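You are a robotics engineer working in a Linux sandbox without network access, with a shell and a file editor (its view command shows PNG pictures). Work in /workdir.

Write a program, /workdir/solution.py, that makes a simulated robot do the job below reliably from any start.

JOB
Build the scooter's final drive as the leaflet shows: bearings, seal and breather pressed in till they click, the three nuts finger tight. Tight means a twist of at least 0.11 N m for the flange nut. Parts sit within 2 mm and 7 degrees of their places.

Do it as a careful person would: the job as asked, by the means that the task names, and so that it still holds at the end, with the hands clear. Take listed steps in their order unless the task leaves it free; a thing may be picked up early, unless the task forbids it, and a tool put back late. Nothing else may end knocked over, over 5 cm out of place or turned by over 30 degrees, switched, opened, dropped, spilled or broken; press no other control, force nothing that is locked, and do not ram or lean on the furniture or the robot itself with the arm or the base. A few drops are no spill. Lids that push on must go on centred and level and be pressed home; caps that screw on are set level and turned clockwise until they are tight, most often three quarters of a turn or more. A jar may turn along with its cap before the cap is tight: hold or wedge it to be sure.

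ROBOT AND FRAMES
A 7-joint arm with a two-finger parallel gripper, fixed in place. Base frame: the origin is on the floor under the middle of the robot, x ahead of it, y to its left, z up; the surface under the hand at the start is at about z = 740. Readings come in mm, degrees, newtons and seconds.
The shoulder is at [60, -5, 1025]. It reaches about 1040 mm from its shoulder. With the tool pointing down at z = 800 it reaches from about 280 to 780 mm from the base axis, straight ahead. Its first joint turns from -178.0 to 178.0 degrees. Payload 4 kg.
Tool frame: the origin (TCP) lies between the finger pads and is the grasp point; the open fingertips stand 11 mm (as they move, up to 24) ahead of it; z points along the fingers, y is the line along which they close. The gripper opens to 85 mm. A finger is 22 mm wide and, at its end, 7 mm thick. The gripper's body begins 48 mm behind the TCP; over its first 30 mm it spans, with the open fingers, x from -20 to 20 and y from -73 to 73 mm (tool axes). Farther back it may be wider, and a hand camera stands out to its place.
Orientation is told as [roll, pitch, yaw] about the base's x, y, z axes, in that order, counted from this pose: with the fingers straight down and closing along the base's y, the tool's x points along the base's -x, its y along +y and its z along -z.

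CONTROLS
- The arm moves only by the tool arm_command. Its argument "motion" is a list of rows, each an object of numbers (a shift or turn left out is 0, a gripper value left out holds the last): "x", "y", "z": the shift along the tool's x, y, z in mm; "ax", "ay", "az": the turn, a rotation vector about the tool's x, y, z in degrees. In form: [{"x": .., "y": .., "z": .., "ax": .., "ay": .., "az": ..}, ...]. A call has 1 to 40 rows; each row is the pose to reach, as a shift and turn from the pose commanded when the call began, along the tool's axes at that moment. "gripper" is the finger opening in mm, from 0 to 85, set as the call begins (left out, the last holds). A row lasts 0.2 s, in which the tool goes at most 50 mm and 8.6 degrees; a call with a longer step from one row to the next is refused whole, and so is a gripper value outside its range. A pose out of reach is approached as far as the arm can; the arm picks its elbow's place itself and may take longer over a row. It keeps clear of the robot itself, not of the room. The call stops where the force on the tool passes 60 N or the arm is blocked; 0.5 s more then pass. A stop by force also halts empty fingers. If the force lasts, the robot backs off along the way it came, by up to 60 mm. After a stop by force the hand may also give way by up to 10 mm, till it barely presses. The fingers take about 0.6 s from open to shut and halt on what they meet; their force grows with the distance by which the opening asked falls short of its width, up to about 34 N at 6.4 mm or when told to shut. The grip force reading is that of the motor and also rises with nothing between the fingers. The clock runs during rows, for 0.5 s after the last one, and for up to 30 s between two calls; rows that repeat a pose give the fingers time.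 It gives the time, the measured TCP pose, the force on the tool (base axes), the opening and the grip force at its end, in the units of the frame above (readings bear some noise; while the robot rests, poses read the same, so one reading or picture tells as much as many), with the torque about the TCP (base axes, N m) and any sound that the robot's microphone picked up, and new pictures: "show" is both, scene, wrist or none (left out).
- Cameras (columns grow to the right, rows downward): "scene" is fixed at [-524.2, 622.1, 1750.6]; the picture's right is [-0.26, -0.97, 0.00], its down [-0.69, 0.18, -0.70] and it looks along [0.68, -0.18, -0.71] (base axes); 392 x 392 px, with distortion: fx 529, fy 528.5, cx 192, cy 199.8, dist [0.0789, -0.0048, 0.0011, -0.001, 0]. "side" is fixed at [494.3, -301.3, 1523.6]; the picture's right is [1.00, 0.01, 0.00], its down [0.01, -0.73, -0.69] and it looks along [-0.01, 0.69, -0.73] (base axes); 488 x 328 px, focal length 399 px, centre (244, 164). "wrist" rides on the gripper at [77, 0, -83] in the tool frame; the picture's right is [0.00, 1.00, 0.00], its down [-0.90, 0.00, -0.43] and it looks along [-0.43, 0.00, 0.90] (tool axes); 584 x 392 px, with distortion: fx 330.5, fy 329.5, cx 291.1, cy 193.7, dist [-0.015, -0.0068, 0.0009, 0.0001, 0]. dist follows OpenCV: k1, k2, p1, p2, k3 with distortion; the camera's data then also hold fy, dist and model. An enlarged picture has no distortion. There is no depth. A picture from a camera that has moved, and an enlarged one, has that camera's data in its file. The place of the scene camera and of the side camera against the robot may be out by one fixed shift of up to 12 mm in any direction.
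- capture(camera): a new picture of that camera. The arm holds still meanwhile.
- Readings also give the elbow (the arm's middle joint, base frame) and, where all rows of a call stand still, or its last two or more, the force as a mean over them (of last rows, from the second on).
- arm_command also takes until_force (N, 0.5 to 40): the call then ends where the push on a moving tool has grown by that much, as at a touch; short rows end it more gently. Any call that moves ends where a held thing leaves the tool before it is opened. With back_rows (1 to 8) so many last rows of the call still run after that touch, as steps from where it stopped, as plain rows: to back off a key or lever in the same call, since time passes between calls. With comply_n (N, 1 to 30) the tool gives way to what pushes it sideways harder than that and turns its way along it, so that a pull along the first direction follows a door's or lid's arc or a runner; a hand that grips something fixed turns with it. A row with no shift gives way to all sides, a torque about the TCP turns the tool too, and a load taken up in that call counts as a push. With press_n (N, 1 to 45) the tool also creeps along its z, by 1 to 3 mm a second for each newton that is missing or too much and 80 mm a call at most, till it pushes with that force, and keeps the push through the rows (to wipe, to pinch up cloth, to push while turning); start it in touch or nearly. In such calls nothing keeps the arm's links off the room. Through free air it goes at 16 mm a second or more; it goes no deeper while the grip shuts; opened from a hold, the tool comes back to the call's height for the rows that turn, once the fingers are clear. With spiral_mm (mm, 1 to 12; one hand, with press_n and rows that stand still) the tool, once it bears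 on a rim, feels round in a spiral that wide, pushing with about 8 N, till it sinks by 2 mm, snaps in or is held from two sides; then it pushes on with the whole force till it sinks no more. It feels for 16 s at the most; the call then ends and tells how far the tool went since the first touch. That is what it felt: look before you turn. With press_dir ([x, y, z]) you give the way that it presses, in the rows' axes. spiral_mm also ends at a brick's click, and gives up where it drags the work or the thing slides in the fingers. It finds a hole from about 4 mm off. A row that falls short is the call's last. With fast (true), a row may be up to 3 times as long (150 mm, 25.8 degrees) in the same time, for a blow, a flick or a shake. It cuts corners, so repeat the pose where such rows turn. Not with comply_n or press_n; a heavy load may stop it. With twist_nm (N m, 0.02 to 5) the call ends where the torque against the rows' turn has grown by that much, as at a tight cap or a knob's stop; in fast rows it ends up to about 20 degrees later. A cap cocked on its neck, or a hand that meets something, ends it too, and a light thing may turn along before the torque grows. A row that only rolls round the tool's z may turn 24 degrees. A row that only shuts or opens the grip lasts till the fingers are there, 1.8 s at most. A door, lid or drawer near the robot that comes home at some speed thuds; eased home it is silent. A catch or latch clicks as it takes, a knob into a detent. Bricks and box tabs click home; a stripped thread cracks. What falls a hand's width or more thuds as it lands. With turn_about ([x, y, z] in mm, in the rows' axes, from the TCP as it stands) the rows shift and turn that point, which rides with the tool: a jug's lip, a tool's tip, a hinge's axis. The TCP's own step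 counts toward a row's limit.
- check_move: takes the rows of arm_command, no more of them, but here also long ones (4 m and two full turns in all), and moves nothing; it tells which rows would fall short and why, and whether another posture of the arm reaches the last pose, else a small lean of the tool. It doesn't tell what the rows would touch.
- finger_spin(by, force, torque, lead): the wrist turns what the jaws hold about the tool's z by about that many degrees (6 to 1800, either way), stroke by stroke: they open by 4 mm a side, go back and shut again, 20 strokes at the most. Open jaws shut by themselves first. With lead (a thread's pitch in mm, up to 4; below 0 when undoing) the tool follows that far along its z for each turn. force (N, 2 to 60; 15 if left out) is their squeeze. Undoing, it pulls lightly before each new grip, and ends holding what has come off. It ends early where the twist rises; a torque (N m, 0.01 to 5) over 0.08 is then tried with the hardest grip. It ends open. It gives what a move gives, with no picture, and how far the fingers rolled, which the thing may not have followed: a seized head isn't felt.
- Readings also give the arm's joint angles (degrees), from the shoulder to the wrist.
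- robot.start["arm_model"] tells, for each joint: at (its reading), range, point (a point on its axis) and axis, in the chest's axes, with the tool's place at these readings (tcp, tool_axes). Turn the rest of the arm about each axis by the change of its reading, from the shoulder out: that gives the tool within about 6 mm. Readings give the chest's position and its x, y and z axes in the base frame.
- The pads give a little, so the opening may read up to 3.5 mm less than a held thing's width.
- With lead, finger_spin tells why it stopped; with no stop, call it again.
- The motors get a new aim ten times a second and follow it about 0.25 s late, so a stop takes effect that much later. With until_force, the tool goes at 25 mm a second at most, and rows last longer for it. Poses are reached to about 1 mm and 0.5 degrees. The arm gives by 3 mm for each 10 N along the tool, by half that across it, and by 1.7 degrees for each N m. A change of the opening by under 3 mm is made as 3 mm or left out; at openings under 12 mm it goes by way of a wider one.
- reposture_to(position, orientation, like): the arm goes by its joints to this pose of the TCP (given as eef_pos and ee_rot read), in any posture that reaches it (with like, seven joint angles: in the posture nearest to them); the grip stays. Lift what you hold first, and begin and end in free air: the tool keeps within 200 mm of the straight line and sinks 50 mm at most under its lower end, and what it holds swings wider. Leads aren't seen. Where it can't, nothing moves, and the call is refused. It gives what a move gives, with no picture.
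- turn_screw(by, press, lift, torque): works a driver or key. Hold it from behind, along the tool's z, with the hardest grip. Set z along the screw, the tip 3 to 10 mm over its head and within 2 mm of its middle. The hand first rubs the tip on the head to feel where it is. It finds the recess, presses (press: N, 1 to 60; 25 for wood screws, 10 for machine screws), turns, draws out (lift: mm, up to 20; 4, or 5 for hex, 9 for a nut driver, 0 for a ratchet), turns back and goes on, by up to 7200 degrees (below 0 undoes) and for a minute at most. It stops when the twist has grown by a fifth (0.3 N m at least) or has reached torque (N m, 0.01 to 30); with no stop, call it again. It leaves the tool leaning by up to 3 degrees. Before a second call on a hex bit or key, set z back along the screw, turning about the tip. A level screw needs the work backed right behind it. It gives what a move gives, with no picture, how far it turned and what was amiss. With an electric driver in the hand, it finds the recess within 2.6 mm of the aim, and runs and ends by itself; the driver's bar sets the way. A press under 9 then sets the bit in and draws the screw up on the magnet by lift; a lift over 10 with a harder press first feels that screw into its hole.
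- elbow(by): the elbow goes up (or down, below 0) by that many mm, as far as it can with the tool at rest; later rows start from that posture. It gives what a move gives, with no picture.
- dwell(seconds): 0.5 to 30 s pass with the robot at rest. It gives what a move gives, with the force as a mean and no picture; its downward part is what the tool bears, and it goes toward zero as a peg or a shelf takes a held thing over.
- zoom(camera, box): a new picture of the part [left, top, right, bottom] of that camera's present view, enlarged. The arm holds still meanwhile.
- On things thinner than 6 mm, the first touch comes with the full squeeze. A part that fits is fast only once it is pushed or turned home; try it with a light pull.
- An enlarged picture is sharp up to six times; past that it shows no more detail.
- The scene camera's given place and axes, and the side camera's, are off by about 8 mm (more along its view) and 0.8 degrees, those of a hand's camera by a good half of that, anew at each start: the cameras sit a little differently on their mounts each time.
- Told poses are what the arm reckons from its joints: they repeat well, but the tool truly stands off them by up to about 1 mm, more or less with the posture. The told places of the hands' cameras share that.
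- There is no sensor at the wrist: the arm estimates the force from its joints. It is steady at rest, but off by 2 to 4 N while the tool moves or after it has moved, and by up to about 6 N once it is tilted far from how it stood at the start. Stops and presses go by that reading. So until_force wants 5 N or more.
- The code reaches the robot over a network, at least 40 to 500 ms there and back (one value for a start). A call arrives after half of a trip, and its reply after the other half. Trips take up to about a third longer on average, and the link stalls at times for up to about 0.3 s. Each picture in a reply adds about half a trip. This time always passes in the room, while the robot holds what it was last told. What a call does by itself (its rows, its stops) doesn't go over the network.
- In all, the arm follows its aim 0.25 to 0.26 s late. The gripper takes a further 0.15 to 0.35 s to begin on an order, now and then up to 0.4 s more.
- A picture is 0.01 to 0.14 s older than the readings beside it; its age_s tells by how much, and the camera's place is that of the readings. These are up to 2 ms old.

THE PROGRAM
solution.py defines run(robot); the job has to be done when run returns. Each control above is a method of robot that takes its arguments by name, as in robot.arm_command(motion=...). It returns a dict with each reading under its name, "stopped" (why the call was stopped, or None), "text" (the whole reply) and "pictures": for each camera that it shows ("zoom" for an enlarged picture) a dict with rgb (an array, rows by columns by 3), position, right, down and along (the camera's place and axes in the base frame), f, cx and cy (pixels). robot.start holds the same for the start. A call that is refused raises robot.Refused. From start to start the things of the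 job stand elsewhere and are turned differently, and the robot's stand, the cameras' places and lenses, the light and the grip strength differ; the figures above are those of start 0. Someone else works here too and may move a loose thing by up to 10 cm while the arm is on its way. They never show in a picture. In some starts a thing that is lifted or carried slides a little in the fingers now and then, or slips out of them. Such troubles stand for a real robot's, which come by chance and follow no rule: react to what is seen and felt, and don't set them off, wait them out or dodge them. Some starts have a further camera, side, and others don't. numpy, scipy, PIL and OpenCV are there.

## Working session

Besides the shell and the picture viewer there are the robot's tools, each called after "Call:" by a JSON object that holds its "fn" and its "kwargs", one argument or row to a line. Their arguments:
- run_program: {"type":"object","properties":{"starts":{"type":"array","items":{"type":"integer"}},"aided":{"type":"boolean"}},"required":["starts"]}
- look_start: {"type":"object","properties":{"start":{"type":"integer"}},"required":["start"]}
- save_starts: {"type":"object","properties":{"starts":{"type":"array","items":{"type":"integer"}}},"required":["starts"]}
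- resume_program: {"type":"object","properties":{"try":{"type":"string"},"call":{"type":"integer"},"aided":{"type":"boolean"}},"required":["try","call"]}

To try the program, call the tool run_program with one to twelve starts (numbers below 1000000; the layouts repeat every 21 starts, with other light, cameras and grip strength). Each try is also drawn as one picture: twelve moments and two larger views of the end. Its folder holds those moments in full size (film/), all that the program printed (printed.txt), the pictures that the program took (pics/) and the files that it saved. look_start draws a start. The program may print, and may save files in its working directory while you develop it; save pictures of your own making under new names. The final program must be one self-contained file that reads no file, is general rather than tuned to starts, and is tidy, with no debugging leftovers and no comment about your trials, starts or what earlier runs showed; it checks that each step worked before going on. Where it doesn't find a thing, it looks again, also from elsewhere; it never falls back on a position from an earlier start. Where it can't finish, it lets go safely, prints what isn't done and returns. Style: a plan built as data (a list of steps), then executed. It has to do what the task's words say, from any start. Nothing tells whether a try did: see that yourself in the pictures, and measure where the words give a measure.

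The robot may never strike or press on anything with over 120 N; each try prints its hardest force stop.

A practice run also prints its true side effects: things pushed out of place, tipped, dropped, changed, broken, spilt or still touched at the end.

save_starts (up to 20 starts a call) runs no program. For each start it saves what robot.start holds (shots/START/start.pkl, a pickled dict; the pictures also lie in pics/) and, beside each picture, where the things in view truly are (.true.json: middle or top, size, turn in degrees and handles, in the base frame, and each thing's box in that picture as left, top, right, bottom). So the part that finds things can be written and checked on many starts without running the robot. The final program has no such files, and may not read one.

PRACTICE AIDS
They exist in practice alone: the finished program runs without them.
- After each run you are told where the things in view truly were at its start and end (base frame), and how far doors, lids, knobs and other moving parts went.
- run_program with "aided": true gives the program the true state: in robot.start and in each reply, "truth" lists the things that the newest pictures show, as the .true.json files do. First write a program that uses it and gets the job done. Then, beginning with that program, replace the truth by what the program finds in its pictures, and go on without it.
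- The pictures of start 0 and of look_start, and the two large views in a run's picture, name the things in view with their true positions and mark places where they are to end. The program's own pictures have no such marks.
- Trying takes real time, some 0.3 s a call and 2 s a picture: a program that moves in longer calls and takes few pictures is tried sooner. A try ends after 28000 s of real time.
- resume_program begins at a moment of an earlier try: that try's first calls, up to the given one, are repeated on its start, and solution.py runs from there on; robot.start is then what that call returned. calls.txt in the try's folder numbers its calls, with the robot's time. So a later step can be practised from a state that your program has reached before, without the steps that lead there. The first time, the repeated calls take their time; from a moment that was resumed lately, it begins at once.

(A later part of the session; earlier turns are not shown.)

```bash
cd /workdir; cat dev/job.py
```

```text
# ---------------------------------------------------------------- the job

TABLE_Z = 740.8
TABLE, MAT, RACK = 0.0, 4.2, 11.1
CLEAR = 110.0
PITCH = 1.25


@dataclass(frozen=True)
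class Grip:
    """How a kind of part is held: the width and spot gripped, and the fingertips' height over its foot."""
    width: float
    tips: float
    spots: tuple = tuple((0, 0, yaw) for yaw in range(0, 360, 15))
    aside: float = 0.0
    floors: tuple = (MAT, TABLE)
    squeeze: float = 85.0


GRIPS = {
    "cover": Grip(22, 45),
    "gasket": Grip(16, -5, spots=((10, -43.55, -4.6), (10, -43.55, 175.4)), floors=(RACK, MAT, TABLE), squeeze=1),
    "large gear": Grip(23, 11.5),
    "small gear": Grip(23, 11),
    "bearing": Grip(35, 2.2),
    "input shaft": Grip(14.7, 36.8),
    "nut": Grip(14, 3.5, spots=tuple((0, 0, yaw) for yaw in range(0, 360, 60))),
    "breather": Grip(15, 4),
    "collar": Grip(22, 2),
    "output shaft": Grip(14.7, 48),
    "countershaft": Grip(14.7, 29),
    "washer": Grip(28, -5.3, floors=(RACK, MAT, TABLE), squeeze=4),
    "seal": Grip(28, 1.2, squeeze=3.5),
    "dowel": Grip(8, 12, aside=3),
}


@dataclass(frozen=True)
class Step:
    """One part to fit. Its foot ends at place (case frame); it starts to engage entry above that,
    and is let go release above it. A gear's teeth go between those of its mate."""
    name: str
    kind: str
    place: tuple
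    entry: float
    release: float = 0.0
    finish: str = None
    mate: str = None


PLAN = [
    Step("wide-end bearing", "bearing", (42, 0, 17), 7, 5, "press"),
    Step("middle bearing", "bearing", (-2, 0, 17), 7, 5, "press"),
    Step("narrow-end bearing", "bearing", (-42, 0, 17), 10, 10, "press"),
    Step("countershaft", "countershaft", (-2, 0, 17.3), 10.7),
    Step("output shaft", "output shaft", (42, 0, 17.5), 10.5),
    Step("large gear", "large gear", (42, 0, 30.5), 67.5, mate="countershaft"),
    Step("collar", "collar", (42, 0, 51), 47),
    Step("input shaft", "input shaft", (-42, 0, 17.5), 11.5),
    Step("small gear", "small gear", (-2, 0, 42), 26, mate="input shaft"),
    Step("washer", "washer", (-2, 0, 58), 10, 2),
    Step("first dowel", "dowel", (*DOWEL_HOLES[0], 18), 10),
    Step("second dowel", "dowel", (*DOWEL_HOLES[1], 18), 10),
    Step("gasket", "gasket", (0, 0, 28), 58, 30.5),
    Step("cover", "cover", (0, 0, 29.5), 68.5),
    Step("first nut", "nut", (*STUDS[0], 72), 14, finish="screw"),
    Step("second nut", "nut", (*STUDS[1], 72), 14, finish="screw"),
    Step("third nut", "nut", (*STUDS[2], 72), 14, finish="screw"),
    Step("seal", "seal", (42, 0, 72), 26, 3.5, "press"),
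    Step("breather", "breather", (*NIPPLE, 72), 8, finish="press"),
]


class Part:
    def __init__(self, kind, pose):
        self.kind, self.shape, self.pose = kind, SHAPES[kind], pose

    @property
    def point(self):
        return self.pose[:3, 3]

    @property
    def middle(self):
        return apply(self.pose, self.shape.height / 2 * UP)

    @property
    def size(self):
        return max(self.shape.radius, self.shape.height / 2)

    @property
    def solids(self):
        return self.shape.solids_at(self.pose)

    def seen_in(self, view):
        return (view.match(self.shape, self.pose)[0] > 0.62 * self.shape.usual
                and view.has_colour(self.shape, self.pose))


def solids_of(parts):
    return np.vstack([np.zeros((0, 6))] + [part.solids for part in parts])


def grasp_pose(grip, spot, lean):
    """The hand's pose in the part's frame: the pads' lowest corners are grip.tips above its foot."""
    along = grip.aside - min(6.0, lean / 3)
    height = grip.tips + (11 + along) * np.sin(np.radians(lean))
    return hand_pose((*spot[:2], height), spot[2], lean) @ pose_of((-along, 0, -tip_reach(grip.width)))


def bearing_of_mats(picture):
    """The bearing of the blue mats in a fixed camera's picture, or None."""
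    hsv = cv2.cvtColor(np.ascontiguousarray(picture["rgb"], np.uint8), cv2.COLOR_RGB2HSV)
    rows, columns = np.nonzero(cv2.inRange(hsv, (98, 85, 60), (120, 255, 255)))
    rays = (np.outer(columns - picture["cx"], picture["right"]) + np.outer(rows - picture["cy"], picture["down"])
            + picture["f"] * np.array(picture["along"]))
    eye = np.array(picture["position"])
    spots = (eye + rays * (TABLE_Z - eye[2]) / rays[:, 2:] - SHOULDER)[:, :2]
    spots = spots[abs(norm(spots, axis=1) - 575) < 225]
    if len(spots) < 500:
        return None
    return float(np.percentile(np.degrees(np.arctan2(spots[:, 1], spots[:, 0])), [5, 95]).mean())


class Job:
    def __init__(self, robot):
        self.robot, self.arm = robot, Arm(robot)
        self.case = self.leaflet = self.held = None
        self.loose, self.built = [], {}

    # ---- what is known of the scene

    @property
    def floor(self):
        return TABLE_Z if self.case is None else self.case[2, 3]

    def assembly(self):
        return [Part("case", self.case)] + [Part(p.kind, self.case @ p.pose) for p in self.built.values()]

    def obstacles(self, near):
        parts = self.assembly() + self.loose + ([] if self.leaflet is None else [Part("leaflet", self.leaflet)])
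        points = np.vstack([apply(part.pose, part.shape.skin) for part in parts])
        return points[norm(points[:, :2] - near[:2], axis=1) < 130]

    def look(self, points, margin):
        view = self.arm.look_at(points, margin)
        view.solids = solids_of(self.assembly()[1:])
        return view

    # ---- getting about

    def aloft(self, pose, under=24.0):
        """The pose at the height where a thing that hangs so far under the TCP clears all parts."""
        return shifted(pose, (self.floor + CLEAR + under - pose[2, 3]) * UP)

    def travel(self, goal, under=24.0, **options):
        """Up, across at the nearer of the two ranges, and down."""
        here, there = polar(self.arm.pose), polar(goal)
        height = self.floor + CLEAR + under
        way = []
        if abs(here[0] - there[0]) > 0.5 or norm(np.delete(here - there, 2)) > 8:
            if here[2] < height - 2:
                here[2] = height
                way.append(from_polar(*here))
            if abs(here[1] - there[1]) > 40 and abs(here[0] - there[0]) > 5:
                near, far = (there, here) if there[1] < here[1] else (here, there)
                way.append(from_polar(far[0], near[1], max(near[2], height), *near[3:]))
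            if there[2] < height - 2:
                there[2] = height
                way.append(from_polar(*there))
        self.arm.move(*way, goal, **options)

    def station(self, bearing, distance=587.0):
        """A high pose from which the camera looks straight down."""
        return from_polar(bearing, distance, self.floor + 371, 0, 25.5)

    # ---- finding things

    def find_case(self):
        arm, shape = self.arm, SHAPES["case"]
        guesses = (bearing_of_mats(picture) for name, picture in self.robot.start["pictures"].items()
                   if name != "wrist")
        first = next((guess for guess in guesses if guess is not None), bearing_of(arm.pose[:3, 3]))
        arm.note(self.robot.reposture_to(
            position=from_polar(first, 480, 1100)[:3, 3].tolist(),
            orientation=[0, 25.5, float(wrap(first - 180))], like=[first, 0, 0, 95, 0, 60, 0]))
        for turn in (0, 25, -25, 50, -50, 75, -75):
            arm.move(self.station(first + turn))
            found = detect([arm.picture((87, 60, 497, 335))], shape, [TABLE_Z], 1, ())
            if found and abs(range_of(found[0][:3, 3]) - 560) < 200:
                self.case = found[0]
                return
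        raise Trouble("the gear case is nowhere to be seen")

    def calibrate(self):
        arm, centre = self.arm, self.case[:3, 3] + 33 * UP
        bearing, distance = bearing_of(centre), range_of(centre)
        stations = [from_polar(bearing, distance - 33, self.floor + 190, 0, 25.5)]
        for twist, turn, nearer in ((-120, 0, -20), (-40, 3.5, 0), (40, -3.5, 0), (120, 0, 20)):
            stations.append(from_polar(bearing + turn, distance - nearer, self.floor + 160, twist))
        views = []
        for station in stations:
            arm.move(station)
            views.append(arm.look_at(centre, 85))
        arm.correction, self.case = calibrate(views, self.case)
        if min(view.match(SHAPES["case"], self.case)[0] for view in views) < 0.6:
            raise Trouble("the views of the gear case don't agree")

    def find_leaflet(self):
        bearing, shape = bearing_of(self.case[:3, 3]), SHAPES["leaflet"]
        self.travel(self.station(bearing))
        view = self.arm.picture((0, 0, *FRAME))
        pose = scan(view, shape, pose_of(self.case[:3, 3] + 150 * heading(bearing), bearing), 110, 28)
        pose = fit([view], shape, pose, (9, 9, 0, 0, 0, 5), reaches=(6, 3, 2))
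        self.leaflet = pose if view.match(shape, pose)[0] > 0.6 else None

    def take_stock(self, views):
        """Look in the pictures for each part that the plan still needs and that isn't known."""
        for kind, grip in GRIPS.items():
            needed = sum(step.kind == kind and step.name not in self.built for step in PLAN)
            missing = needed - sum(part.kind == kind for part in self.loose)
            if missing > 0:
                taken = solids_of(self.assembly() + self.loose)
                for view in views:
                    view.solids = taken[taken[:, 5] > self.floor + 20]
                floors = [self.floor + level for level in grip.floors]
                self.loose += [Part(kind, pose) for pose in detect(views, SHAPES[kind], floors, missing, taken)]

    def survey(self, turns=(22, 44, 0, -22, -44)):
        views = []
        for turn in turns:
            self.travel(self.station(bearing_of(self.case[:3, 3]) + turn), gripper=85.0)
            views += [self.arm.picture((116, top, 468, top + 236)) for top in (0, 156)]
        self.take_stock(views)

    def search_near(self, point):
        views = []
        for side in (-1, 1):
            distance = min(range_of(point) - 25, 640)
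            self.travel(from_polar(bearing_of(point) + side * np.degrees(35 / distance), distance,
                                   self.floor + 230, 0, 25.5), gripper=85.0)
            views.append(self.arm.look_at(point, 140))
        self.take_stock(views)

    def locate(self, part, view, reach):
        """Bring a loose part's pose up to date from a close picture; a part that has gone is sought."""
        view.solids = solids_of(other for other in self.assembly() + self.loose if other is not part)
        turn = 3 if part.shape.period == 360 or reach < 5 else 180
        part.pose = fit([view], part.shape, scan(view, part.shape, part.pose, reach, turn), (3, 3, 0, 0, 0, 10))
        if not part.seen_in(view):
            self.loose.remove(part)
            self.search_near(part.point)
            raise Trouble(f"the {part.kind} is no longer where it was")

    def settle_floor(self, part, views):
        """Tell from two pictures what the part stands on."""
        sight = views[-1].eye - apply(part.pose, part.shape.height * UP)
        choices = [fit(views, part.shape, shifted(part.pose, sight / sight[2] * (self.floor + level - part.point[2])),
                       (2, 2, 0, 0, 0, 3)) for level in GRIPS[part.kind].floors]
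        pose = max(choices, key=lambda choice: sum(view.match(part.shape, choice, blur=0.15)[0] for view in views))
        part.pose = fit(views[-1:], part.shape, pose, (1, 1, 0, 0, 0, 3))

    # ---- planning

    def goal_yaws(self, step, part_yaw):
        """The turns of the part, in the case's frame, that suit this step."""
        period = SHAPES[step.kind].period
        if period == 360:
            return [0.0]
        if step.mate is None:
            return np.arange(0, 360, 15.0) + part_yaw
        mate = self.built[step.mate]
        toward = 0 if mate.point[0] > step.place[0] else 180
        phase = 0.5 - (yaw_of(mate.pose) - toward - 180) / mate.shape.period
        return toward + (phase + np.arange(round(360 / period))) * period

    def plan_placing(self, step, in_hand, under):
        """How good the best turn for the part in its place is for the hand, and that turn."""
        width, points = GRIPS[step.kind].width, self.obstacles(apply(self.case, step.place))
        best = (-np.inf, None)
        for yaw in self.goal_yaws(step, yaw_of(in_hand)):
            hand = self.case @ pose_of(step.place, yaw) @ inv(in_hand)
            if reachable(self.aloft(hand, under)):
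                room = min(clearance(shifted(hand, (step.release + rise) * UP), width + spare, points)
                           for rise, spare in ((4, 0), (4, 6), (20, 6)))
                best = max(best, (min(room, 5) - abs(polar(hand)[3]) / 150, yaw), key=lambda entry: entry[0])
        return best

    def plan_grasp(self, step, part):
        """The hand's pose in the part's frame, and how far the part then hangs under the TCP."""
        grip, points = GRIPS[part.kind], self.obstacles(part.point)
        options = []
        for spot in grip.spots:
            for lean in range(0, 46, 3):
                grasp = grasp_pose(grip, spot, lean)
                hand, under = part.pose @ grasp, max(24, grasp[2, 3])
                if reachable(hand) and reachable(self.aloft(hand, under)):
                    room = min(clearance(shifted(hand, rise * UP), grip.width + 9, points) for rise in (3, 30, 80))
                    options.append((min(room, 4) - lean / 12 - abs(polar(hand)[3]) / 150, grasp, under))
                    if room > 3.5:
                        break
        if not options:
            raise Trouble(f"the {part.kind} is out of reach")
        options.sort(key=lambda option: -option[0])
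        if part.shape.period == 360:
            options = options[:30]
            options.sort(key=lambda option: -option[0] - self.plan_placing(step, inv(option[1]), option[2])[0])
        return options[0][1:]

    # ---- handling parts

    def choose(self, step):
        for look_again in (None, self.survey):
            if look_again:
                look_again()
            parts = [part for part in self.loose if part.kind == step.kind]
            if parts:
                return max(parts, key=lambda part: range_of(part.point))
        raise Trouble(f"no {step.kind} is to be seen")

    def hover_over(self, part):
        distance = range_of(part.point)
        for lean in range(0, 50, 5):
            pose = from_polar(bearing_of(part.point) - np.degrees(45 / distance), distance - 45 - lean,
                              self.floor + CLEAR + 24, 0, lean)
            if reachable(pose):
                break
        self.travel(pose, gripper=70.0)

    def pick(self, step):
        arm, grip, part = self.arm, GRIPS[step.kind], self.choose(step)
        self.hover_over(part)
        first = arm.look_at(part.middle, part.size + 20)
        self.locate(part, first, 12)
        grasp, self.under = self.plan_grasp(step, part)
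        rise = min(part.shape.height - grip.tips + 14, 40)
        self.travel(shifted(part.pose @ grasp, rise * UP), gripper=grip.width + 9.0)
        second = arm.look_at(part.middle, part.size + 8)
        self.locate(part, second, 4)
        self.settle_floor(part, [first, second])
        goal = part.pose @ grasp
        arm.move(shifted(goal, (rise - 6) * UP), goal, until_force=7)
        if arm.measured[2, 3] > goal[2, 3] + 2:
            raise Trouble(f"the fingers met something on their way down to the {part.kind}")
        self.locate(part, arm.look_at(part.middle, part.size + 6), 2)
        in_hand = inv(arm.pose) @ part.pose
        in_hand[1, 3] -= (in_hand @ grasp)[1, 3]
        arm.fingers(max(0, grip.width - grip.squeeze))
        if abs(arm.opening - grip.width + 0.5) > 3:
            raise Trouble(f"the fingers missed the {part.kind}")
        self.loose.remove(part)
        self.held, arm.holding = Part(part.kind, in_hand), True
        arm.lift(14, stride=5)

    def check_hold(self, view):
        """See how the held part sits in the fingers."""
        shape, pose = self.held.shape, view.hand @ self.held.pose
        axes = pose_of(yaw=hand_angles(view.hand)[0])[:3, :3]
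        pose = fit([view], shape, scan(view, shape, pose, 2, 3), (2, 1, 0.15, 0.1, 0.5, 3), axes)
        self.held.pose = inv(view.hand) @ pose

    def aim(self, step, yaw):
        """Look at the case and the held part together; the hand's pose that puts the part in its place."""
        part = Part(step.kind, self.arm.pose @ self.held.pose)
        view = self.look([part.middle, apply(self.case, step.place)], max(45, part.size))
        solids, view.solids = view.solids, view.solids[:0]
        self.check_hold(view)
        view.solids = np.vstack([solids, part.shape.solids_at(view.hand @ self.held.pose)])
        target = self.built.get("cover", Part("case", np.eye(4)))
        pose = self.case @ target.pose
        pose = fit([view], target.shape, scan(view, target.shape, pose, 2), (2, 2, 0, 0, 0, 1))
        self.case = pose @ inv(target.pose)
        return self.case @ pose_of(step.place, yaw) @ inv(self.held.pose)

    def place(self, step):
        arm, grip = self.arm, GRIPS[step.kind]
        worth, yaw = self.plan_placing(step, self.held.pose, self.under)
        goal = self.case @ pose_of(step.place, yaw) @ inv(self.held.pose)
        self.travel(self.aloft(goal, self.under), self.under)
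        goal = self.aim(step, yaw)
        arm.move(shifted(goal, (step.entry + 5) * UP), stride=20)
        goal = self.aim(step, yaw)
        arm.move(shifted(goal, (step.entry + 2) * UP), shifted(goal, (step.release or -3) * UP), until_force=10)
        short = arm.measured[2, 3] - goal[2, 3]
        print(step.name, "worth", round(worth, 1), "short", round(short, 1), arm.reply["contact_force"])
        arm.pose = shifted(arm.pose, 0 * UP)
        arm.move(shifted(goal, (short + 0.3) * UP))
        self.held = None
        arm.fingers(grip.width + 6)
        arm.lift(min(SHAPES[step.kind].height - grip.tips + 14, 40), stride=10)
        return Part(step.kind, self.case @ pose_of(step.place, yaw)), short

    def verify(self, part, short):
        shape, goal = part.shape, part.pose
        view = self.look(part.point + shape.height * UP, shape.radius + 12)
        best = (-1, goal)
        for yaw in np.arange(0, shape.period, shape.period / 12) if 0 < shape.period < 360 else [0]:
            shifts = np.outer(np.arange(-3, short + 4, 0.4), UP)
            scores = view.match(shape, goal @ pose_of(yaw=yaw), shifts)
            best = max(best, (scores.max(), shifted(goal @ pose_of(yaw=yaw), shifts[scores.argmax()])), key=lambda e: e[0])
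        pose = fit([view], shape, best[1], (0.03, 0.03, 5, 0.5, 0.5, 5))
        print("  sits", np.round((inv(self.case) @ pose)[:3, 3], 1), "tilt", round(tilt_of(pose), 1), "match", np.round(view.match(shape, pose), 2))
        part.pose = goal @ pose_of(yaw=yaw_of(pose) - yaw_of(goal))
        return pose[2, 3] - goal[2, 3]

    def push_home(self, step, part, short):
        arm = self.arm
        opening = 0 if step.kind == "breather" else 18
        goal = hand_pose(part.point + (part.shape.height + 24) * UP, hand_angles(arm.pose)[0])
        arm.move(shifted(goal, (short + 10) * UP), gripper=float(opening))
        arm.move(shifted(goal, -4 * UP), until_force=8)
        deepest = arm.press(30)
        print("  pressed to", round(deepest[2, 3] - goal[2, 3], 1))
        arm.lift(14, gripper=50.0)

    def screw(self, step, part, short):
        arm, grip = self.arm, GRIPS["nut"]
        holds = [shifted(part.pose, short * UP) @ grasp_pose(grip, spot, 0) for spot in grip.spots]
        hold = max(holds, key=lambda pose: wrap(polar(pose)[3] + 180 - MOST_TWIST))
        arm.move(shifted(hold, 20 * UP), gripper=23.0)
        arm.move(shifted(hold, 14 * UP), hold, until_force=7)
        for _ in range(10):
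            turn = polar(arm.pose)[3] + MOST_TWIST
            arm.roll(turn, PITCH * turn / 360, gripper=0.0, twist_nm=0.1)
            print(arm.reply["torque"], arm.reply["joint angles"] if "joint angles" in arm.reply else list(arm.reply), arm.reply["text"][-200:])
            if arm.reply["stopped"]:
                break
            arm.roll(-300, gripper=23.0)
        arm.fingers(23)
        arm.roll(-60)
        for _ in range(3):
            arm.roll(40, notch=3, gripper=0.0, twist_nm=0.2)
            print(arm.reply["torque"], arm.reply["stopped"])
            if arm.reply["stopped"]:
                break
        arm.fingers(23)
        arm.lift(25)

    def do(self, step):
        for attempt in range(4):
            try:
                self.pick(step)
                part, short = self.place(step)
                break
            except Trouble as trouble:
                print(step.name, trouble)
                if self.arm.holding or attempt == 3:
                    raise
                if self.held:
                    point, self.held = self.arm.pose[:3, 3] * (1, 1, 0) + self.floor * UP, None
                    self.search_near(point)
        short = self.verify(part, short)
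        if step.finish == "press":
            self.push_home(step, part, short)
            self.verify(part, 0)
        if step.finish == "screw":
            self.screw(step, part, short)
            self.verify(part, short)
        self.built[step.name] = Part(step.kind, inv(self.case) @ part.pose)
```

```bash
cd /workdir; sed -n 218,270p dev/vision.py; cat dev/x1.py; cat dev/show.py; cat dev/z1.py; cat dev/t11.py; cat dev/t12.py; ls runs; nproc
```

```text
        [flange(28, (0, 6), 10, 8.5), loop([(-100, -65), (100, -65), (100, 65), (-100, 65)], 11.2, 6)]
        + [ring(r, 23.1, c) for c in SEATS for r in (17.65, 19.9)]
        + [ring(4.25, 28, c) for c in DOWEL_HOLES] + [ring(3, 86, c) for c in STUDS],
        tubes((0, 3, 11, 28), at=housing(3, 0, 5)[:, :2]) + tubes((17.65, 19.9, 11, 23.1), at=SEATS)
        + lugs((0, 10, 11, 28), (4.25, 8.5, 11, 28)) + slab(0, 11, 16),
        "steel", housing(3, 28), barrels=tubes((0, 4, 28, 85), at=STUDS), period=360),
    "bearing": Shape(
        [ring(17.45, 9.8), ring(17.45, 1.2), ring(14.6, 10.8), ring(10.3, 10.8), ring(7.7, 10.4)],
        tubes((7.7, 17.45, 0, 9.8), (8.5, 16.5, 0, 11)), "warm", ring(12.5, 10.6)),
    "countershaft": Shape(
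        [teeth(12, 24.5), ring(5.35, 50.5), ring(7.35, 48.5)],
        tubes((0, 7.35, 0, 12), (0, 10, 12, 24.5), (0, 5.35, 48.5, 50.5)), "dark", ring(3, 50.5),
        barrels=tubes((0, 7.35, 24.5, 48.5)), period=30, usual=0.55),
    "output shaft": Shape(
        [ring(9.5, 13), ring(5.6, 80.5), ring(7.35, 78.5), ring(7.35, 13)],
        tubes((0, 7.35, 0, 10.5), (0, 9.5, 10.5, 13), (0, 5.6, 78.5, 80.5)), "steel", ring(3, 80.5),
        barrels=tubes((0, 7.35, 13, 78.5)), usual=0.75),
    "input shaft": Shape(
        [teeth(12, 35), ring(5.35, 50), ring(7.35, 48)],
        tubes((0, 7.35, 0, 10), (0, 9.25, 10, 22), (0, 10, 22, 35), (0, 5.35, 48, 50)),
        "warm", ring(3, 50), barrels=tubes((0, 7.35, 35, 48)), period=30, usual=0.65),
    "large gear": gear(32, 20, "dark"),
    "small gear": gear(28, 16, "steel"),
    "collar": Shape(
        [ring(11, 8.8), ring(11, 0.2), ring(8.5, 9), ring(7.7, 8.2), ring(7.7, 0.8)],
        tubes((7.7, 11, 0, 8.2), (8.5, 10.8, 0, 9)), "warm", ring(9.7, 9)),
    "washer": Shape(
        [ring(14, 2), ring(7.7, 2)], tubes((7.7, 14, 0, 2)), "steel", ring(11, 2)),
    "dowel": Shape(
        [ring(2.7, 22), ring(4, 20.7)], tubes((0, 2.7, 0, 22)), "steel", ring(1.3, 22),
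        barrels=tubes((0, 4, 1, 20.7)), usual=0.75),
    "gasket": Shape(
        [flange(1.5, (0, 6), 10, 8.5)] + [ring(4.8, 1.5, c) for c in STUDS + DOWEL_HOLES],
        tubes((0, 3, 0, 1.5), at=housing(3, 0, 5)[:, :2]) + lugs((4.8, 10, 0, 1.5), (4.8, 8.5, 0, 1.5)),
        "green", housing(3, 1.5), period=360),
    "cover": Shape(
        [flange(42.5, (2,), 9.5, 0), ring(9.5, 60), ring(11, 58.5), ring(17.8, 45.6, SEATS[2]),
         ring(15.05, 45.8, SEATS[2]), ring(7.85, 42.3, SEATS[2]), ring(3.8, 50.3, NIPPLE)]
        + [ring(4.7, 42.5, c) for c in STUDS],
        slab(2, 0, 42.5) + slab(0, 0, 12) + lugs((4.7, 9.5, 0, 42.5), (4.5, 8.5, 0, 12))
        + tubes((0, 11, 42.5, 58.5), (0, 9.5, 42.5, 60)) + tubes((0, 3.8, 42.5, 50.3), at=[NIPPLE])
        + tubes((14.3, 17.8, 42.5, 45.6), at=SEATS[2:]),
        "steel", housing(9, 42.5), period=360),
    "nut": Shape(
        [loop(8.05 * heading(np.arange(0, 360, 60)), 12, 1.2), ring(4.4, 12), ring(9, 1.5)],
        tubes((4.4, 7.2, 0, 12), (4.4, 9, 0, 1.5)), "warm", ring(5.8, 12), period=60),
    "seal": Shape(
        [ring(14, 6.5), ring(14, 0.5), ring(8.7, 7), ring(7.6, 5.9), ring(7.6, 1)],
        tubes((7.6, 14, 0, 5.9), (8.7, 13.5, 0, 7)), "dark", ring(11.2, 7)),
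    "breather": Shape(
        [ring(5.5, 15), ring(7.5, 13), ring(7.5, 0.3)], tubes((0, 5.5, 0, 15)), "red", ring(3, 15),
        barrels=tubes((0, 7.5, 0, 13))),
}

_do = Job.do
def do(s, step):
    key = round(s.robot.start["eef_pos"][0] * 10)
    band = ((14, 38.9, 4.6), (14, 38.9, 184.6)); lug = ((9.96, -43.55, -4.6), (9.96, -43.55, 175.4))
    k = min(KEYS, key=lambda q: abs(q - key)); w, sp, sq = [(6, band, 3.5), (6, band, 1.0), (15.9, lug, 1.0), (15.9, lug, 2.5), (15.9, lug, 0.4), (15.9, lug, 1.7)][KEYS.index(k)]
    _print("variant", w, sq)
    GRIPS["gasket"] = Grip(w, -5, spots=sp, floors=(RACK, MAT, TABLE), squeeze=sq)
    s.pick(step); _print(s.arm.reply["opening"], s.arm.reply["gripper_force"])
    for _ in range(2):
        s.check_hold(s.arm.look_at(apply(s.arm.pose @ s.held.pose, (0, 0, 0)), 90)); s.arm.lift(30); s.arm.lift(-30)
    s.arm.lift(-13); s.arm.fingers(w + 8)
Job.do = do
KEYS = [1556, 3056, 4265, 2185, 4651, 4229]
"""show.py run_dir 'pic indices' cols [width] [crop]: pictures with the last fits drawn"""
from tools import *
from lib import *
def load(d):
    D=pickle.load(open(d+'/log.pkl','rb'))
    for p in D['pics']: p['rgb']=cv2.imdecode(p['rgb'],1)
    return D
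def view(D,i):
    p=D['pics'][i];return View(p,p['opening'],p['correction'])
if __name__=='__main__':
    D=load(sys.argv[1]);n=len(D['pics']);idx=[i%n for i in eval(sys.argv[2]) if i<n];ims=[]
    for i in idx:
        v=view(D,i);last={}
        for e in D['log']:
            if i==e['views'][-1]: last[e['kind']]=e
        im=v.image.astype(np.uint8).copy()
        for k,e in last.items():
            v.solids=e['solids']
            for u,w in v.project(v.outline(SHAPES[k],e['pose'])[0]): cv2.circle(im,(int(round(u*16)),int(round(w*16))),12,(255,0,255) if k!='case' else (0,255,0),-1,cv2.LINE_AA,4)
        ims.append(im)
    mont(ims,int(sys.argv[3]),'pics/t.png',int(sys.argv[4]) if len(sys.argv)>4 else None,idx)
from show import *
def crop(d,i,pt,half,size=600,items=None):
    D=d if isinstance(d,dict) else load(d);v=view(D,i);last={}
    for e in D['log']:
        if i==e['views'][-1]: last[e['kind']]=e
    c=v.project(np.array(pt,float));h=half*v.scale(np.array(pt,float));k=size/2/h
    M=np.array([[k,0,size/2-c[0]*k],[0,k,size/2-c[1]*k]]);im=cv2.warpAffine(v.image.astype(np.uint8),M,(size,size),flags=cv2.INTER_CUBIC)
    for kind,e in last.items():
        v.solids=e['solids']
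        for u,w in v.project(v.outline(SHAPES[kind],e['pose'])[0])@M[:,:2].T+M[:,2]: cv2.circle(im,(int(u*16),int(w*16)),22,(255,0,255),-1,cv2.LINE_AA,4)
    for P in items or []:
        for u,w in v.project(P)@M[:,:2].T+M[:,2]: cv2.circle(im,(int(u*16),int(w*16)),22,(0,255,0),-1,cv2.LINE_AA,4)
    return im
if __name__=='__main__':
    ims=[]
    for r,i,st in (('015',3,0),('015',4,0),('013',19,0),('015',10,1),('015',11,1),('015',18,2)):
        D=load(f'runs/{r}_start1');P=[e for e in D['log'] if e['views']==[i] and e['kind']=='cover'][-1]['pose']
        ims.append(crop(D,i,apply(P,(*STUDS[st],56)),28,items=[apply(P,ring(3,56.5,STUDS[st])[:,:3])]))
    mont(ims,3,'pics/t.png')
from show import *
import re
def picks(d):
    """(kind, pregrasp entry, in-hand entries)"""
    D=load(d);L=[e for e in D['log'] if e['kind'] not in('case','leaflet')];out=[]
    for e in L:
        i=e['views'][-1];v=D['pics'][i];e['w']=v['opening']
    for k,e in enumerate(L):
        g=GRIPS[e['kind']];held=lambda q:q['kind']==e['kind'] and abs(q['w']-g.width)<2 and len(q['views'])==1 and q['pose'][2,3]>760
        if held(e) and not held(L[k-1]) and L[k-1]['kind']==e['kind']:
            out.append((e['kind'],L[k-1],[q for q in L[k:k+3] if held(q)]))
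    return D,out
if __name__=='__main__':
  for d in sys.argv[1:]:
    D,P=picks(d);print(d)
    for kind,pre,ins in P:
        sh=SHAPES[kind];v=view(D,pre['views'][-1]);h0=inv(v.hand)@pre['pose'];v.solids=pre['solids']
        fr=lambda v,p:inv(v.hand)@fit([v],sh,p,(5,5,5,.1,.1,3))
        s='%-13s pre %s free %s |'%(kind,h0[:3,3].round(1),(fr(v,pre['pose'])-h0)[:3,3].round(1))
        for q in ins[:2]:
            v=view(D,q['views'][-1]);h=inv(v.hand)@q['pose']
            s+=' d %s y %.1f free %s q%.2f'%((h-h0)[[0,2],3].round(1),h[1,3],(fr(v,q['pose'])-h0)[[0,2],3].round(1),v.match(sh,q['pose'])[0])
        print(s)
"""per-edge residuals of the models"""
from show import *
import glob
def gaps_with_index(v,sh,pose,reach):
    P,N,G=v.edge_gaps(sh,pose,reach);L=apply(inv(pose),P);return L,N@pose[:3,:3],G
data={}
for d in sorted(glob.glob('runs/011_start*')+['runs/012_start1','runs/013_start1','runs/015_start1']):
    D=load(d);last={}
    for e in D['log']:
        if len(e['views'])==1 and e['kind'] not in('case','leaflet','cover','gasket'): last[(e['views'][0],e['kind'])]=e
    for (i,k),e in last.items():
        v=view(D,i);v.solids=e['solids'];sh=SHAPES[k];p=e['pose']
        if norm(v.eye-p[:3,3])>185 or v.match(sh,p)[0]<0.5*sh.usual: continue
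        held=abs(D['pics'][i]['opening']-GRIPS[k].width)<2
        if not held and p[2,3]>754: continue
        data.setdefault(k,[]).append((v,shifted(p,-0.3*UP*held),held))
for k,items in data.items():
    if len(sys.argv)>1 and k not in sys.argv[1:]: continue
    sh=SHAPES[k];rows=[];keys={}
    for n,(v,p,held) in enumerate(items):
        p=fit([v],sh,p,(2,2,0,0,0,3));L,N,G=gaps_with_index(v,sh,p,0.5);r=norm(L[:,:2],axis=1)
        E=sh.edges;rz=np.round(np.c_[norm(E[:,:2],axis=1),E[:,2]],1);u,c=np.unique(rz,axis=0,return_counts=True);rings=u[c>=20]
        for l,nn,g,rr in zip(L,N,G,r):
            m=np.where((abs(rings[:,0]-rr)<.07)&(abs(rings[:,1]-l[2])<.07))[0]
            key=tuple(rings[m[0]]) if len(m) else ('barrel' if abs(E[:,2]-l[2]).min()>.05 else 'top',)
            keys.setdefault(key,len(keys));rad=np.array([l[0],l[1],0])/rr
            h=nn*(1,1,0);out=(rad@nn) if len(key)==2 else np.sign(rad@nn)*norm(h)
            rows.append((n,keys[key],nn[0],nn[1],out,nn[2],g))
    R=np.array(rows);K=len(keys);A=np.zeros((len(R),2*K+2*len(items)));ix=np.arange(len(R));n=R[:,0].astype(int);q=R[:,1].astype(int)
    A[ix,2*q]=R[:,4];A[ix,2*q+1]=R[:,5];A[ix,2*K+2*n]=R[:,2];A[ix,2*K+2*n+1]=R[:,3];g=R[:,6];x=np.zeros(A.shape[1])
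    hold=np.r_[np.tile([.1,8],K),np.full(2*len(items),.1)]
    for _ in range(10):
        w=1/(1+((g-A@x)/.1)**2);x=np.linalg.solve(A.T@(A*w[:,None])+np.diag(hold),A.T@(w*g))
    print(k,len(items))
    for key,j in keys.items(): print('   ',tuple(map(str,key)),'n',(q==j).sum(),'dr %.2f dz %.2f'%(x[2*j],x[2*j+1]),'mad %.2f'%np.median(abs(g-A@x)[q==j]))
003_start0
004_start0
005_start0
006_start0
007_start1
007_start15
007_start9
008_start12
008_start14
008_start17
008_start18
008_start19
008_start2
008_start3
008_start4
008_start5
008_start6
008_start7
008_start8
009_start0
010_start1
010_start3
010_start7
010_start9
011_start1
011_start3
011_start7
011_start9
012_start1
013_start1
014_start1
014_start2
014_start3
014_start5
014_start7
014_start9
015_start1
2
```

View /workdir/start0/pics/000_side.png

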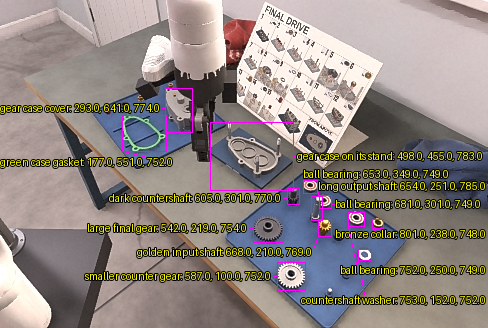

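```bash
cd /workdir; sed -n 270,305p dev/vision.py; cat runs/015_start1/trace.txt | cut -c1-330 | head -90
```

```text
}

# ---------------------------------------------------------------- the hand and its camera

MOUNT = np.array([[0, -0.9026, -0.4305, 77], [1, 0, 0, 0], [0, -0.4305, 0.9026, -84], [0, 0, 0, 1]])


def tip_reach(opening):
    """How far the fingertips stand ahead of the TCP."""
    return float(np.interp(opening, [0, 20, 30, 40, 60, 85], [24, 24, 23.6, 22.6, 18.6, 11]))


def finger_boxes(opening):
    """Boxes round the pad, its backing and the links of the finger on the tool's +y side."""
    inner, tip = opening / 2, tip_reach(opening)
    return np.array([[(-11, inner, tip - 38), (11, inner + 7.5, tip)],
                     [(-11, inner + 7, tip - 45), (11, inner + 15, tip - 8)],
                     [(-19, inner + 6, -48), (19, min(inner + 40, 73), tip - 38)]], float)


def edge_field(image, blur):
    """Doubled-angle edge direction at each pixel; its length goes to 1 on a clear edge."""
    smooth = cv2.GaussianBlur(image, (0, 0), blur)
    gx, gy = (cv2.Sobel(smooth, -1, *order, scale=0.125) for order in ((1, 0), (0, 1)))
    xx, yy, xy = (gx * gx).sum(2), (gy * gy).sum(2), (gx * gy).sum(2)
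    floor = max(4 * float(np.median(xx + yy)), (2.5 / blur) ** 2)
    return np.dstack([xx - yy, 2 * xy]) / (xx + yy + floor)[..., None]


def doubled(tangents):
    """What edge_field reads on an edge with these image tangents."""
    x, y = unit(tangents).T
    return np.stack([y * y - x * x, -2 * x * y], 1)


def sample(image, pixels):
=== step 14 first nut from call 294
295 147s arm 17 {'gripper': 70.0} t 486.3 [648.8, -172.9, 874.3] [0.0, -0.3, 163.6] F [-0.2, -2.0, 0.9] w 70.7 0.0 
296 zoom pic 0
   fit nut [0] [ 702.42 -141.99  745.04] d [ 0.23 -0.08 -0.  ] yaw 18.7 tilt 0.0 q 0.97
297 152s arm 7 {'gripper': 23.0} t 489.1 [702.8, -142.4, 795.0] [-0.1, 0.1, 138.8] F [-0.9, -1.5, 0.8] w 23.5 0.0 
298 zoom pic 1
   fit nut [1] [ 702.7  -141.72  745.04] d [-0.22  0.27 -0.  ] yaw 18.7 tilt 0.0 q 0.96
   fit nut [0, 1] [ 702.58 -141.85  745.04] d [-0.12 -0.14 -0.  ] yaw 18.2 tilt 0.0 q 0.95
   fit nut [0, 1] [ 700.68 -139.75  740.84] d [0.01 0.13 0.  ] yaw 18.7 tilt 0.0 q 0.94
   fit nut [1] [ 702.7  -141.71  745.04] d [ 0.12  0.14 -0.  ] yaw 18.3 tilt 0.0 q 0.96
299 157s arm 3 {'until_force': 7} t 491.5 [703.1, -141.6, 772.2] [-0.1, 0.1, 138.3] F [0.0, -0.9, 0.9] w 23.5 0.0 
300 zoom pic 2
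   fit nut [2] [ 702.5  -141.56  745.04] d [-0.2   0.15 -0.  ] yaw 18.6 tilt 0.0 q 0.96
301 162s arm 3 {'gripper': 0.0} t 494.1 [703.2, -141.7, 772.6] [-0.2, 0.1, 138.3] F [0.1, -1.0, 0.7] w 13.9 37.2 
302 165s arm 4 {} t 495.6 [703.1, -141.5, 787.1] [-0.2, 0.2, 138.3] F [-1.2, -1.7, -0.4] w 13.9 37.2 
303 173s arm 16 {} t 499.6 [445.9, -361.9, 879.2] [0.0, 0.1, 103.7] F [0.0, -1.2, 1.0] w 13.9 37.1 
304 zoom pic 3
   fit nut [3] [ 446.12 -359.94  851.8 ] d [0.21 0.15 0.01] yaw -15.9 tilt 0.1 q 0.88
   fit cover [3] [ 394.05 -413.91  770.34] d [-0.05  0.41 -0.  ] yaw -136.0 tilt 0.0 q 0.70
305 178s arm 3 {} t 501.4 [447.8, -363.9, 858.7] [0.0, 0.1, 103.3] F [-0.2, -1.6, 0.4] w 13.9 37.0 
306 zoom pic 4
   fit nut [4] [ 447.37 -362.12  831.28] d [-0.    0.03  0.  ] yaw -16.4 tilt 0.2 q 0.86
   fit cover [4] [ 393.91 -414.11  770.34] d [-0.14  0.3  -0.  ] yaw -136.1 tilt 0.0 q 0.81
307 190s arm 3 {'until_force': 10} t 503.5 [447.0, -364.0, 851.4] [-0.4, 0.2, 103.3] F [-0.7, -1.1, 0.7] w 13.9 36.4 stopped in row 2: FORCE
# first nut worth 3.1 short 11.4 [-0.7, -1.1, 0.7]
308 202s arm 2 {} t 504.6 [447.7, -365.5, 852.2] [0.0, 0.2, 103.8] F [-0.3, -2.9, 1.2] w 13.9 37.2 
309 212s arm 3 {'gripper': 20.0} t 506.1 [447.6, -365.3, 852.2] [0.0, 0.1, 103.8] F [-0.2, -2.4, 0.2] w 20.1 0.1 
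310 214s arm 4 {} t 507.6 [446.9, -365.4, 875.0] [0.0, 0.2, 103.8] F [-0.6, -1.5, 2.2] w 20.1 0.0 
311 zoom pic 5
   fit nut [5] [ 447.12 -362.68  815.86] d [ 0.    0.   -0.38] yaw 33.5 tilt 0.0 q 0.45
#   sits [-74.   0.  75.] tilt 0.0 match [0.45]
312 222s arm 20 {'gripper': 23.0} t 512.8 [448.1, -362.2, 863.9] [0.2, 0.0, -101.9] F [-0.5, -1.7, 0.5] w 23.1 0.1 
313 223s arm 3 {'gripper': 23.0} t 514.2 [447.7, -362.8, 863.2] [0.3, 0.0, -86.6] F [0.1, -1.4, 1.2] w 23.1 0.0 
314 225s arm 3 {'until_force': 7} t 515.9 [448.2, -362.4, 843.2] [0.2, 0.0, -86.7] F [0.5, -1.6, 2.1] w 23.1 0.2 
315 260s arm 14 {'gripper': 0.0, 'twist_nm': 0.1} t 519.3 [447.2, -363.1, 843.1] [-0.2, 0.0, -158.5] F [-0.7, -0.4, 0.1] w 17.7 36.8 stopped in row 5: the torque grew by the amount asked; the commanded pose is now the measured one
# [0.05, 0.3, 0.01] [-48.1, 42.0, -8.1, 84.7, 6.6, 53.9, 59.7] .0]
chest position: [0.0, 0.1, 1024.9]
chest axes: [[1.0, 0.0, 0.0], [0.0, 1.0, 0.0], [0.0, 0.0, 1.0]]
stopped in row 5: the torque grew by the amount asked; the commanded pose is now the measured one
316 279s arm 3 {'gripper': 23.0} t 520.8 [447.2, -363.2, 843.1] [-0.2, 0.0, -158.5] F [0.7, -0.8, 0.3] w 23.1 0.0 
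317 296s arm 4 {} t 522.4 [447.9, -363.7, 842.6] [-0.1, 0.0, -98.5] F [0.1, -1.8, 0.4] w 23.1 0.1 
318 366s arm 15 {'gripper': 0.0, 'twist_nm': 0.2} t 527.7 [446.8, -362.7, 842.5] [-0.3, 0.1, -138.7] F [-2.9, -0.3, 2.0] w 7.5 36.5 
# [0.27, -0.02, -0.06] None
319 439s arm 15 {'gripper': 0.0, 'twist_nm': 0.2} t 533.0 [447.2, -362.4, 842.4] [-0.2, -0.1, -178.6] F [-2.2, 1.1, 0.3] w 7.1 37.0 
# [0.36, 0.22, -0.09] None
320 485s arm 15 {'gripper': 0.0, 'twist_nm': 0.2} t 536.5 [447.7, -362.3, 842.3] [0.0, 0.2, 162.7] F [-0.5, 0.3, 2.0] w 7.5 36.8 stopped in row 8: the torque grew by the amount asked; the commanded pose is now the measured one
# [0.07, 0.03, 0.01] stopped in row 8: the torque grew by the amount asked; the commanded pose is now the measured one
321 495s arm 3 {'gripper': 23.0} t 538.2 [447.7, -362.3, 842.3] [0.0, 0.2, 162.7] F [-0.8, -1.0, 1.6] w 23.1 0.1 
322 497s arm 2 {} t 539.3 [447.8, -362.4, 867.3] [0.0, 0.2, 162.7] F [-0.3, -0.9, 0.8] w 23.1 0.1 
323 zoom pic 6
   fit nut [6] [ 447.12 -362.68  810.88] d [0.   0.   0.24] yaw 63.5 tilt 0.1 q 0.16
#   sits [-74.  -0.  70.] tilt 0.1 match [0.16]
=== step 15 second nut from call 323
324 502s arm 10 {'gripper': 70.0} t 542.4 [609.0, -138.3, 875.2] [0.0, 0.0, 165.8] F [-0.4, -1.9, 0.6] w 70.0 0.0 
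325 zoom pic 7
   fit nut [7] [ 661.3  -105.5   745.04] d [-0.01  0.17 -0.  ] yaw 18.1 tilt 0.0 q 0.97
326 508s arm 8 {'gripper': 23.0} t 545.5 [661.7, -105.7, 795.5] [-0.1, -0.1, -161.8] F [-1.0, -1.9, 0.2] w 22.4 0.1 
327 zoom pic 8
   fit nut [8] [ 660.91 -105.18  745.04] d [-0.39  0.32 -0.  ] yaw 18.3 tilt 0.0 q 0.94
   fit nut [7, 8] [ 660.94 -105.18  745.04] d [0.02 0.   0.  ] yaw 18.3 tilt 0.0 q 0.94
   fit nut [7, 8] [ 658.24 -105.76  740.84] d [-0.06  0.24  0.  ] yaw 18.2 tilt 0.0 q 0.88
   fit nut [8] [ 660.91 -105.18  745.04] d [-0.02 -0.   -0.  ] yaw 18.3 tilt 0.0 q 0.94
328 513s arm 3 {'until_force': 7} t 547.9 [661.7, -104.3, 772.3] [0.0, 0.3, -161.8] F [0.8, -0.4, 1.1] w 22.4 0.1 
329 zoom pic 9
   fit nut [9] [ 661.04 -105.09  745.04] d [ 0.13  0.1  -0.  ] yaw 17.6 tilt 0.0 q 0.91
330 518s arm 3 {'gripper': 0.0} t 550.1 [661.8, -104.4, 772.6] [0.0, 0.4, -161.8] F [0.8, -0.3, 1.0] w 13.9 37.0 
331 521s arm 4 {} t 551.6 [661.6, -104.5, 786.9] [0.1, 0.4, -161.8] F [-0.3, -1.3, 0.0] w 13.9 36.6 
332 531s arm 18 {} t 556.3 [376.2, -488.4, 878.5] [0.0, 0.2, 90.4] F [-0.3, -1.3, 0.6] w 13.9 36.8 
333 zoom pic 10
   fit nut [10] [ 376.59 -488.39  850.95] d [ 0.01  0.24 -0.  ] yaw -87.6 tilt 0.0 q 0.90
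   fit cover [10] [ 394.51 -414.95  770.34] d [ 0.1   0.17 -0.  ] yaw -136.0 tilt 0.0 q 0.74
334 537s arm 2 {} t 557.9 [377.2, -488.9, 858.8] [0.4, 0.3, 87.7] F [0.9, -1.1, 1.3] w 13.9 37.2 
335 zoom pic 11
   fit nut [11] [ 376.87 -488.6   831.37] d [ 0.01  0.04 -0.  ] yaw -90.7 tilt 0.4 q 0.90
   fit cover [11] [ 394.17 -414.5   770.34] d [ 0.16 -0.05  0.  ] yaw -135.9 tilt 0.0 q 0.65
336 552s arm 3 {'until_force': 10} t 560.2 [377.0, -488.8, 847.2] [-0.1, 0.3, 87.7] F [-0.1, -1.7, 1.7] w 13.9 36.9 stopped in row 3: FORCE
# second nut worth 3.0 short 7.2 [-0.1, -1.7, 1.7]
337 562s arm 2 {} t 561.3 [377.0, -488.8, 847.2] [-0.1, 0.3, 88.2] F [-0.4, -2.1, 1.6] w 13.9 36.2 
338 572s arm 3 {'gripper': 20.0} t 563.0 [376.1, -488.6, 847.7] [-0.1, 0.3, 88.2] F [-0.6, -2.2, 1.7] w 20.1 0.2 
339 574s arm 4 {} t 564.5 [376.0, -488.8, 869.7] [-0.1, 0.3, 88.2] F [-0.5, -1.8, 0.1] w 20.1 0.1 
340 zoom pic 12
   fit nut [12] [ 376.85 -488.5   819.96] d [-0.    0.   -0.28] yaw -91.1 tilt 0.1 q 0.92
#   sits [64.  41.  79.1] tilt 0.1 match [0.92]
341 581s arm 20 {'gripper': 23.0} t 569.7 [376.7, -488.6, 867.7] [-0.1, -0.1, -114.6] F [1.1, -1.3, 0.3] w 23.1 0.0 
342 583s arm 4 {'gripper': 23.0} t 571.2 [377.5, -488.2, 868.1] [0.1, -0.1, -91.3] F [-0.1, -1.7, 0.9] w 23.1 0.0 
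343 585s arm 3 {'until_force': 7} t 573.0 [377.9, -488.4, 847.5] [0.1, -0.1, -91.3] F [-0.2, -0.8, 1.1] w 23.1 0.1 
344 610s arm 14 {'gripper': 0.0, 'twist_nm': 0.1} t 575.2 [376.9, -488.2, 847.7] [-0.3, -0.1, -138.2] F [-1.6, -0.4, 0.8] w 13.9 36.9 stopped in row 4: the torque grew by the amount asked; the commanded pose is now the measured one
# [0.03, 0.0, 0.11] [-66.3, 49.0, -18.5, 71.4, 15.9, 62.4, 88.2] .0]
chest position: [0.0, 0.1, 1024.9]
chest axes: [[1.0, 0.0, 0.0], [0.0, 1.0, 0.0], [0.0, 0.0, 1.0]]
```

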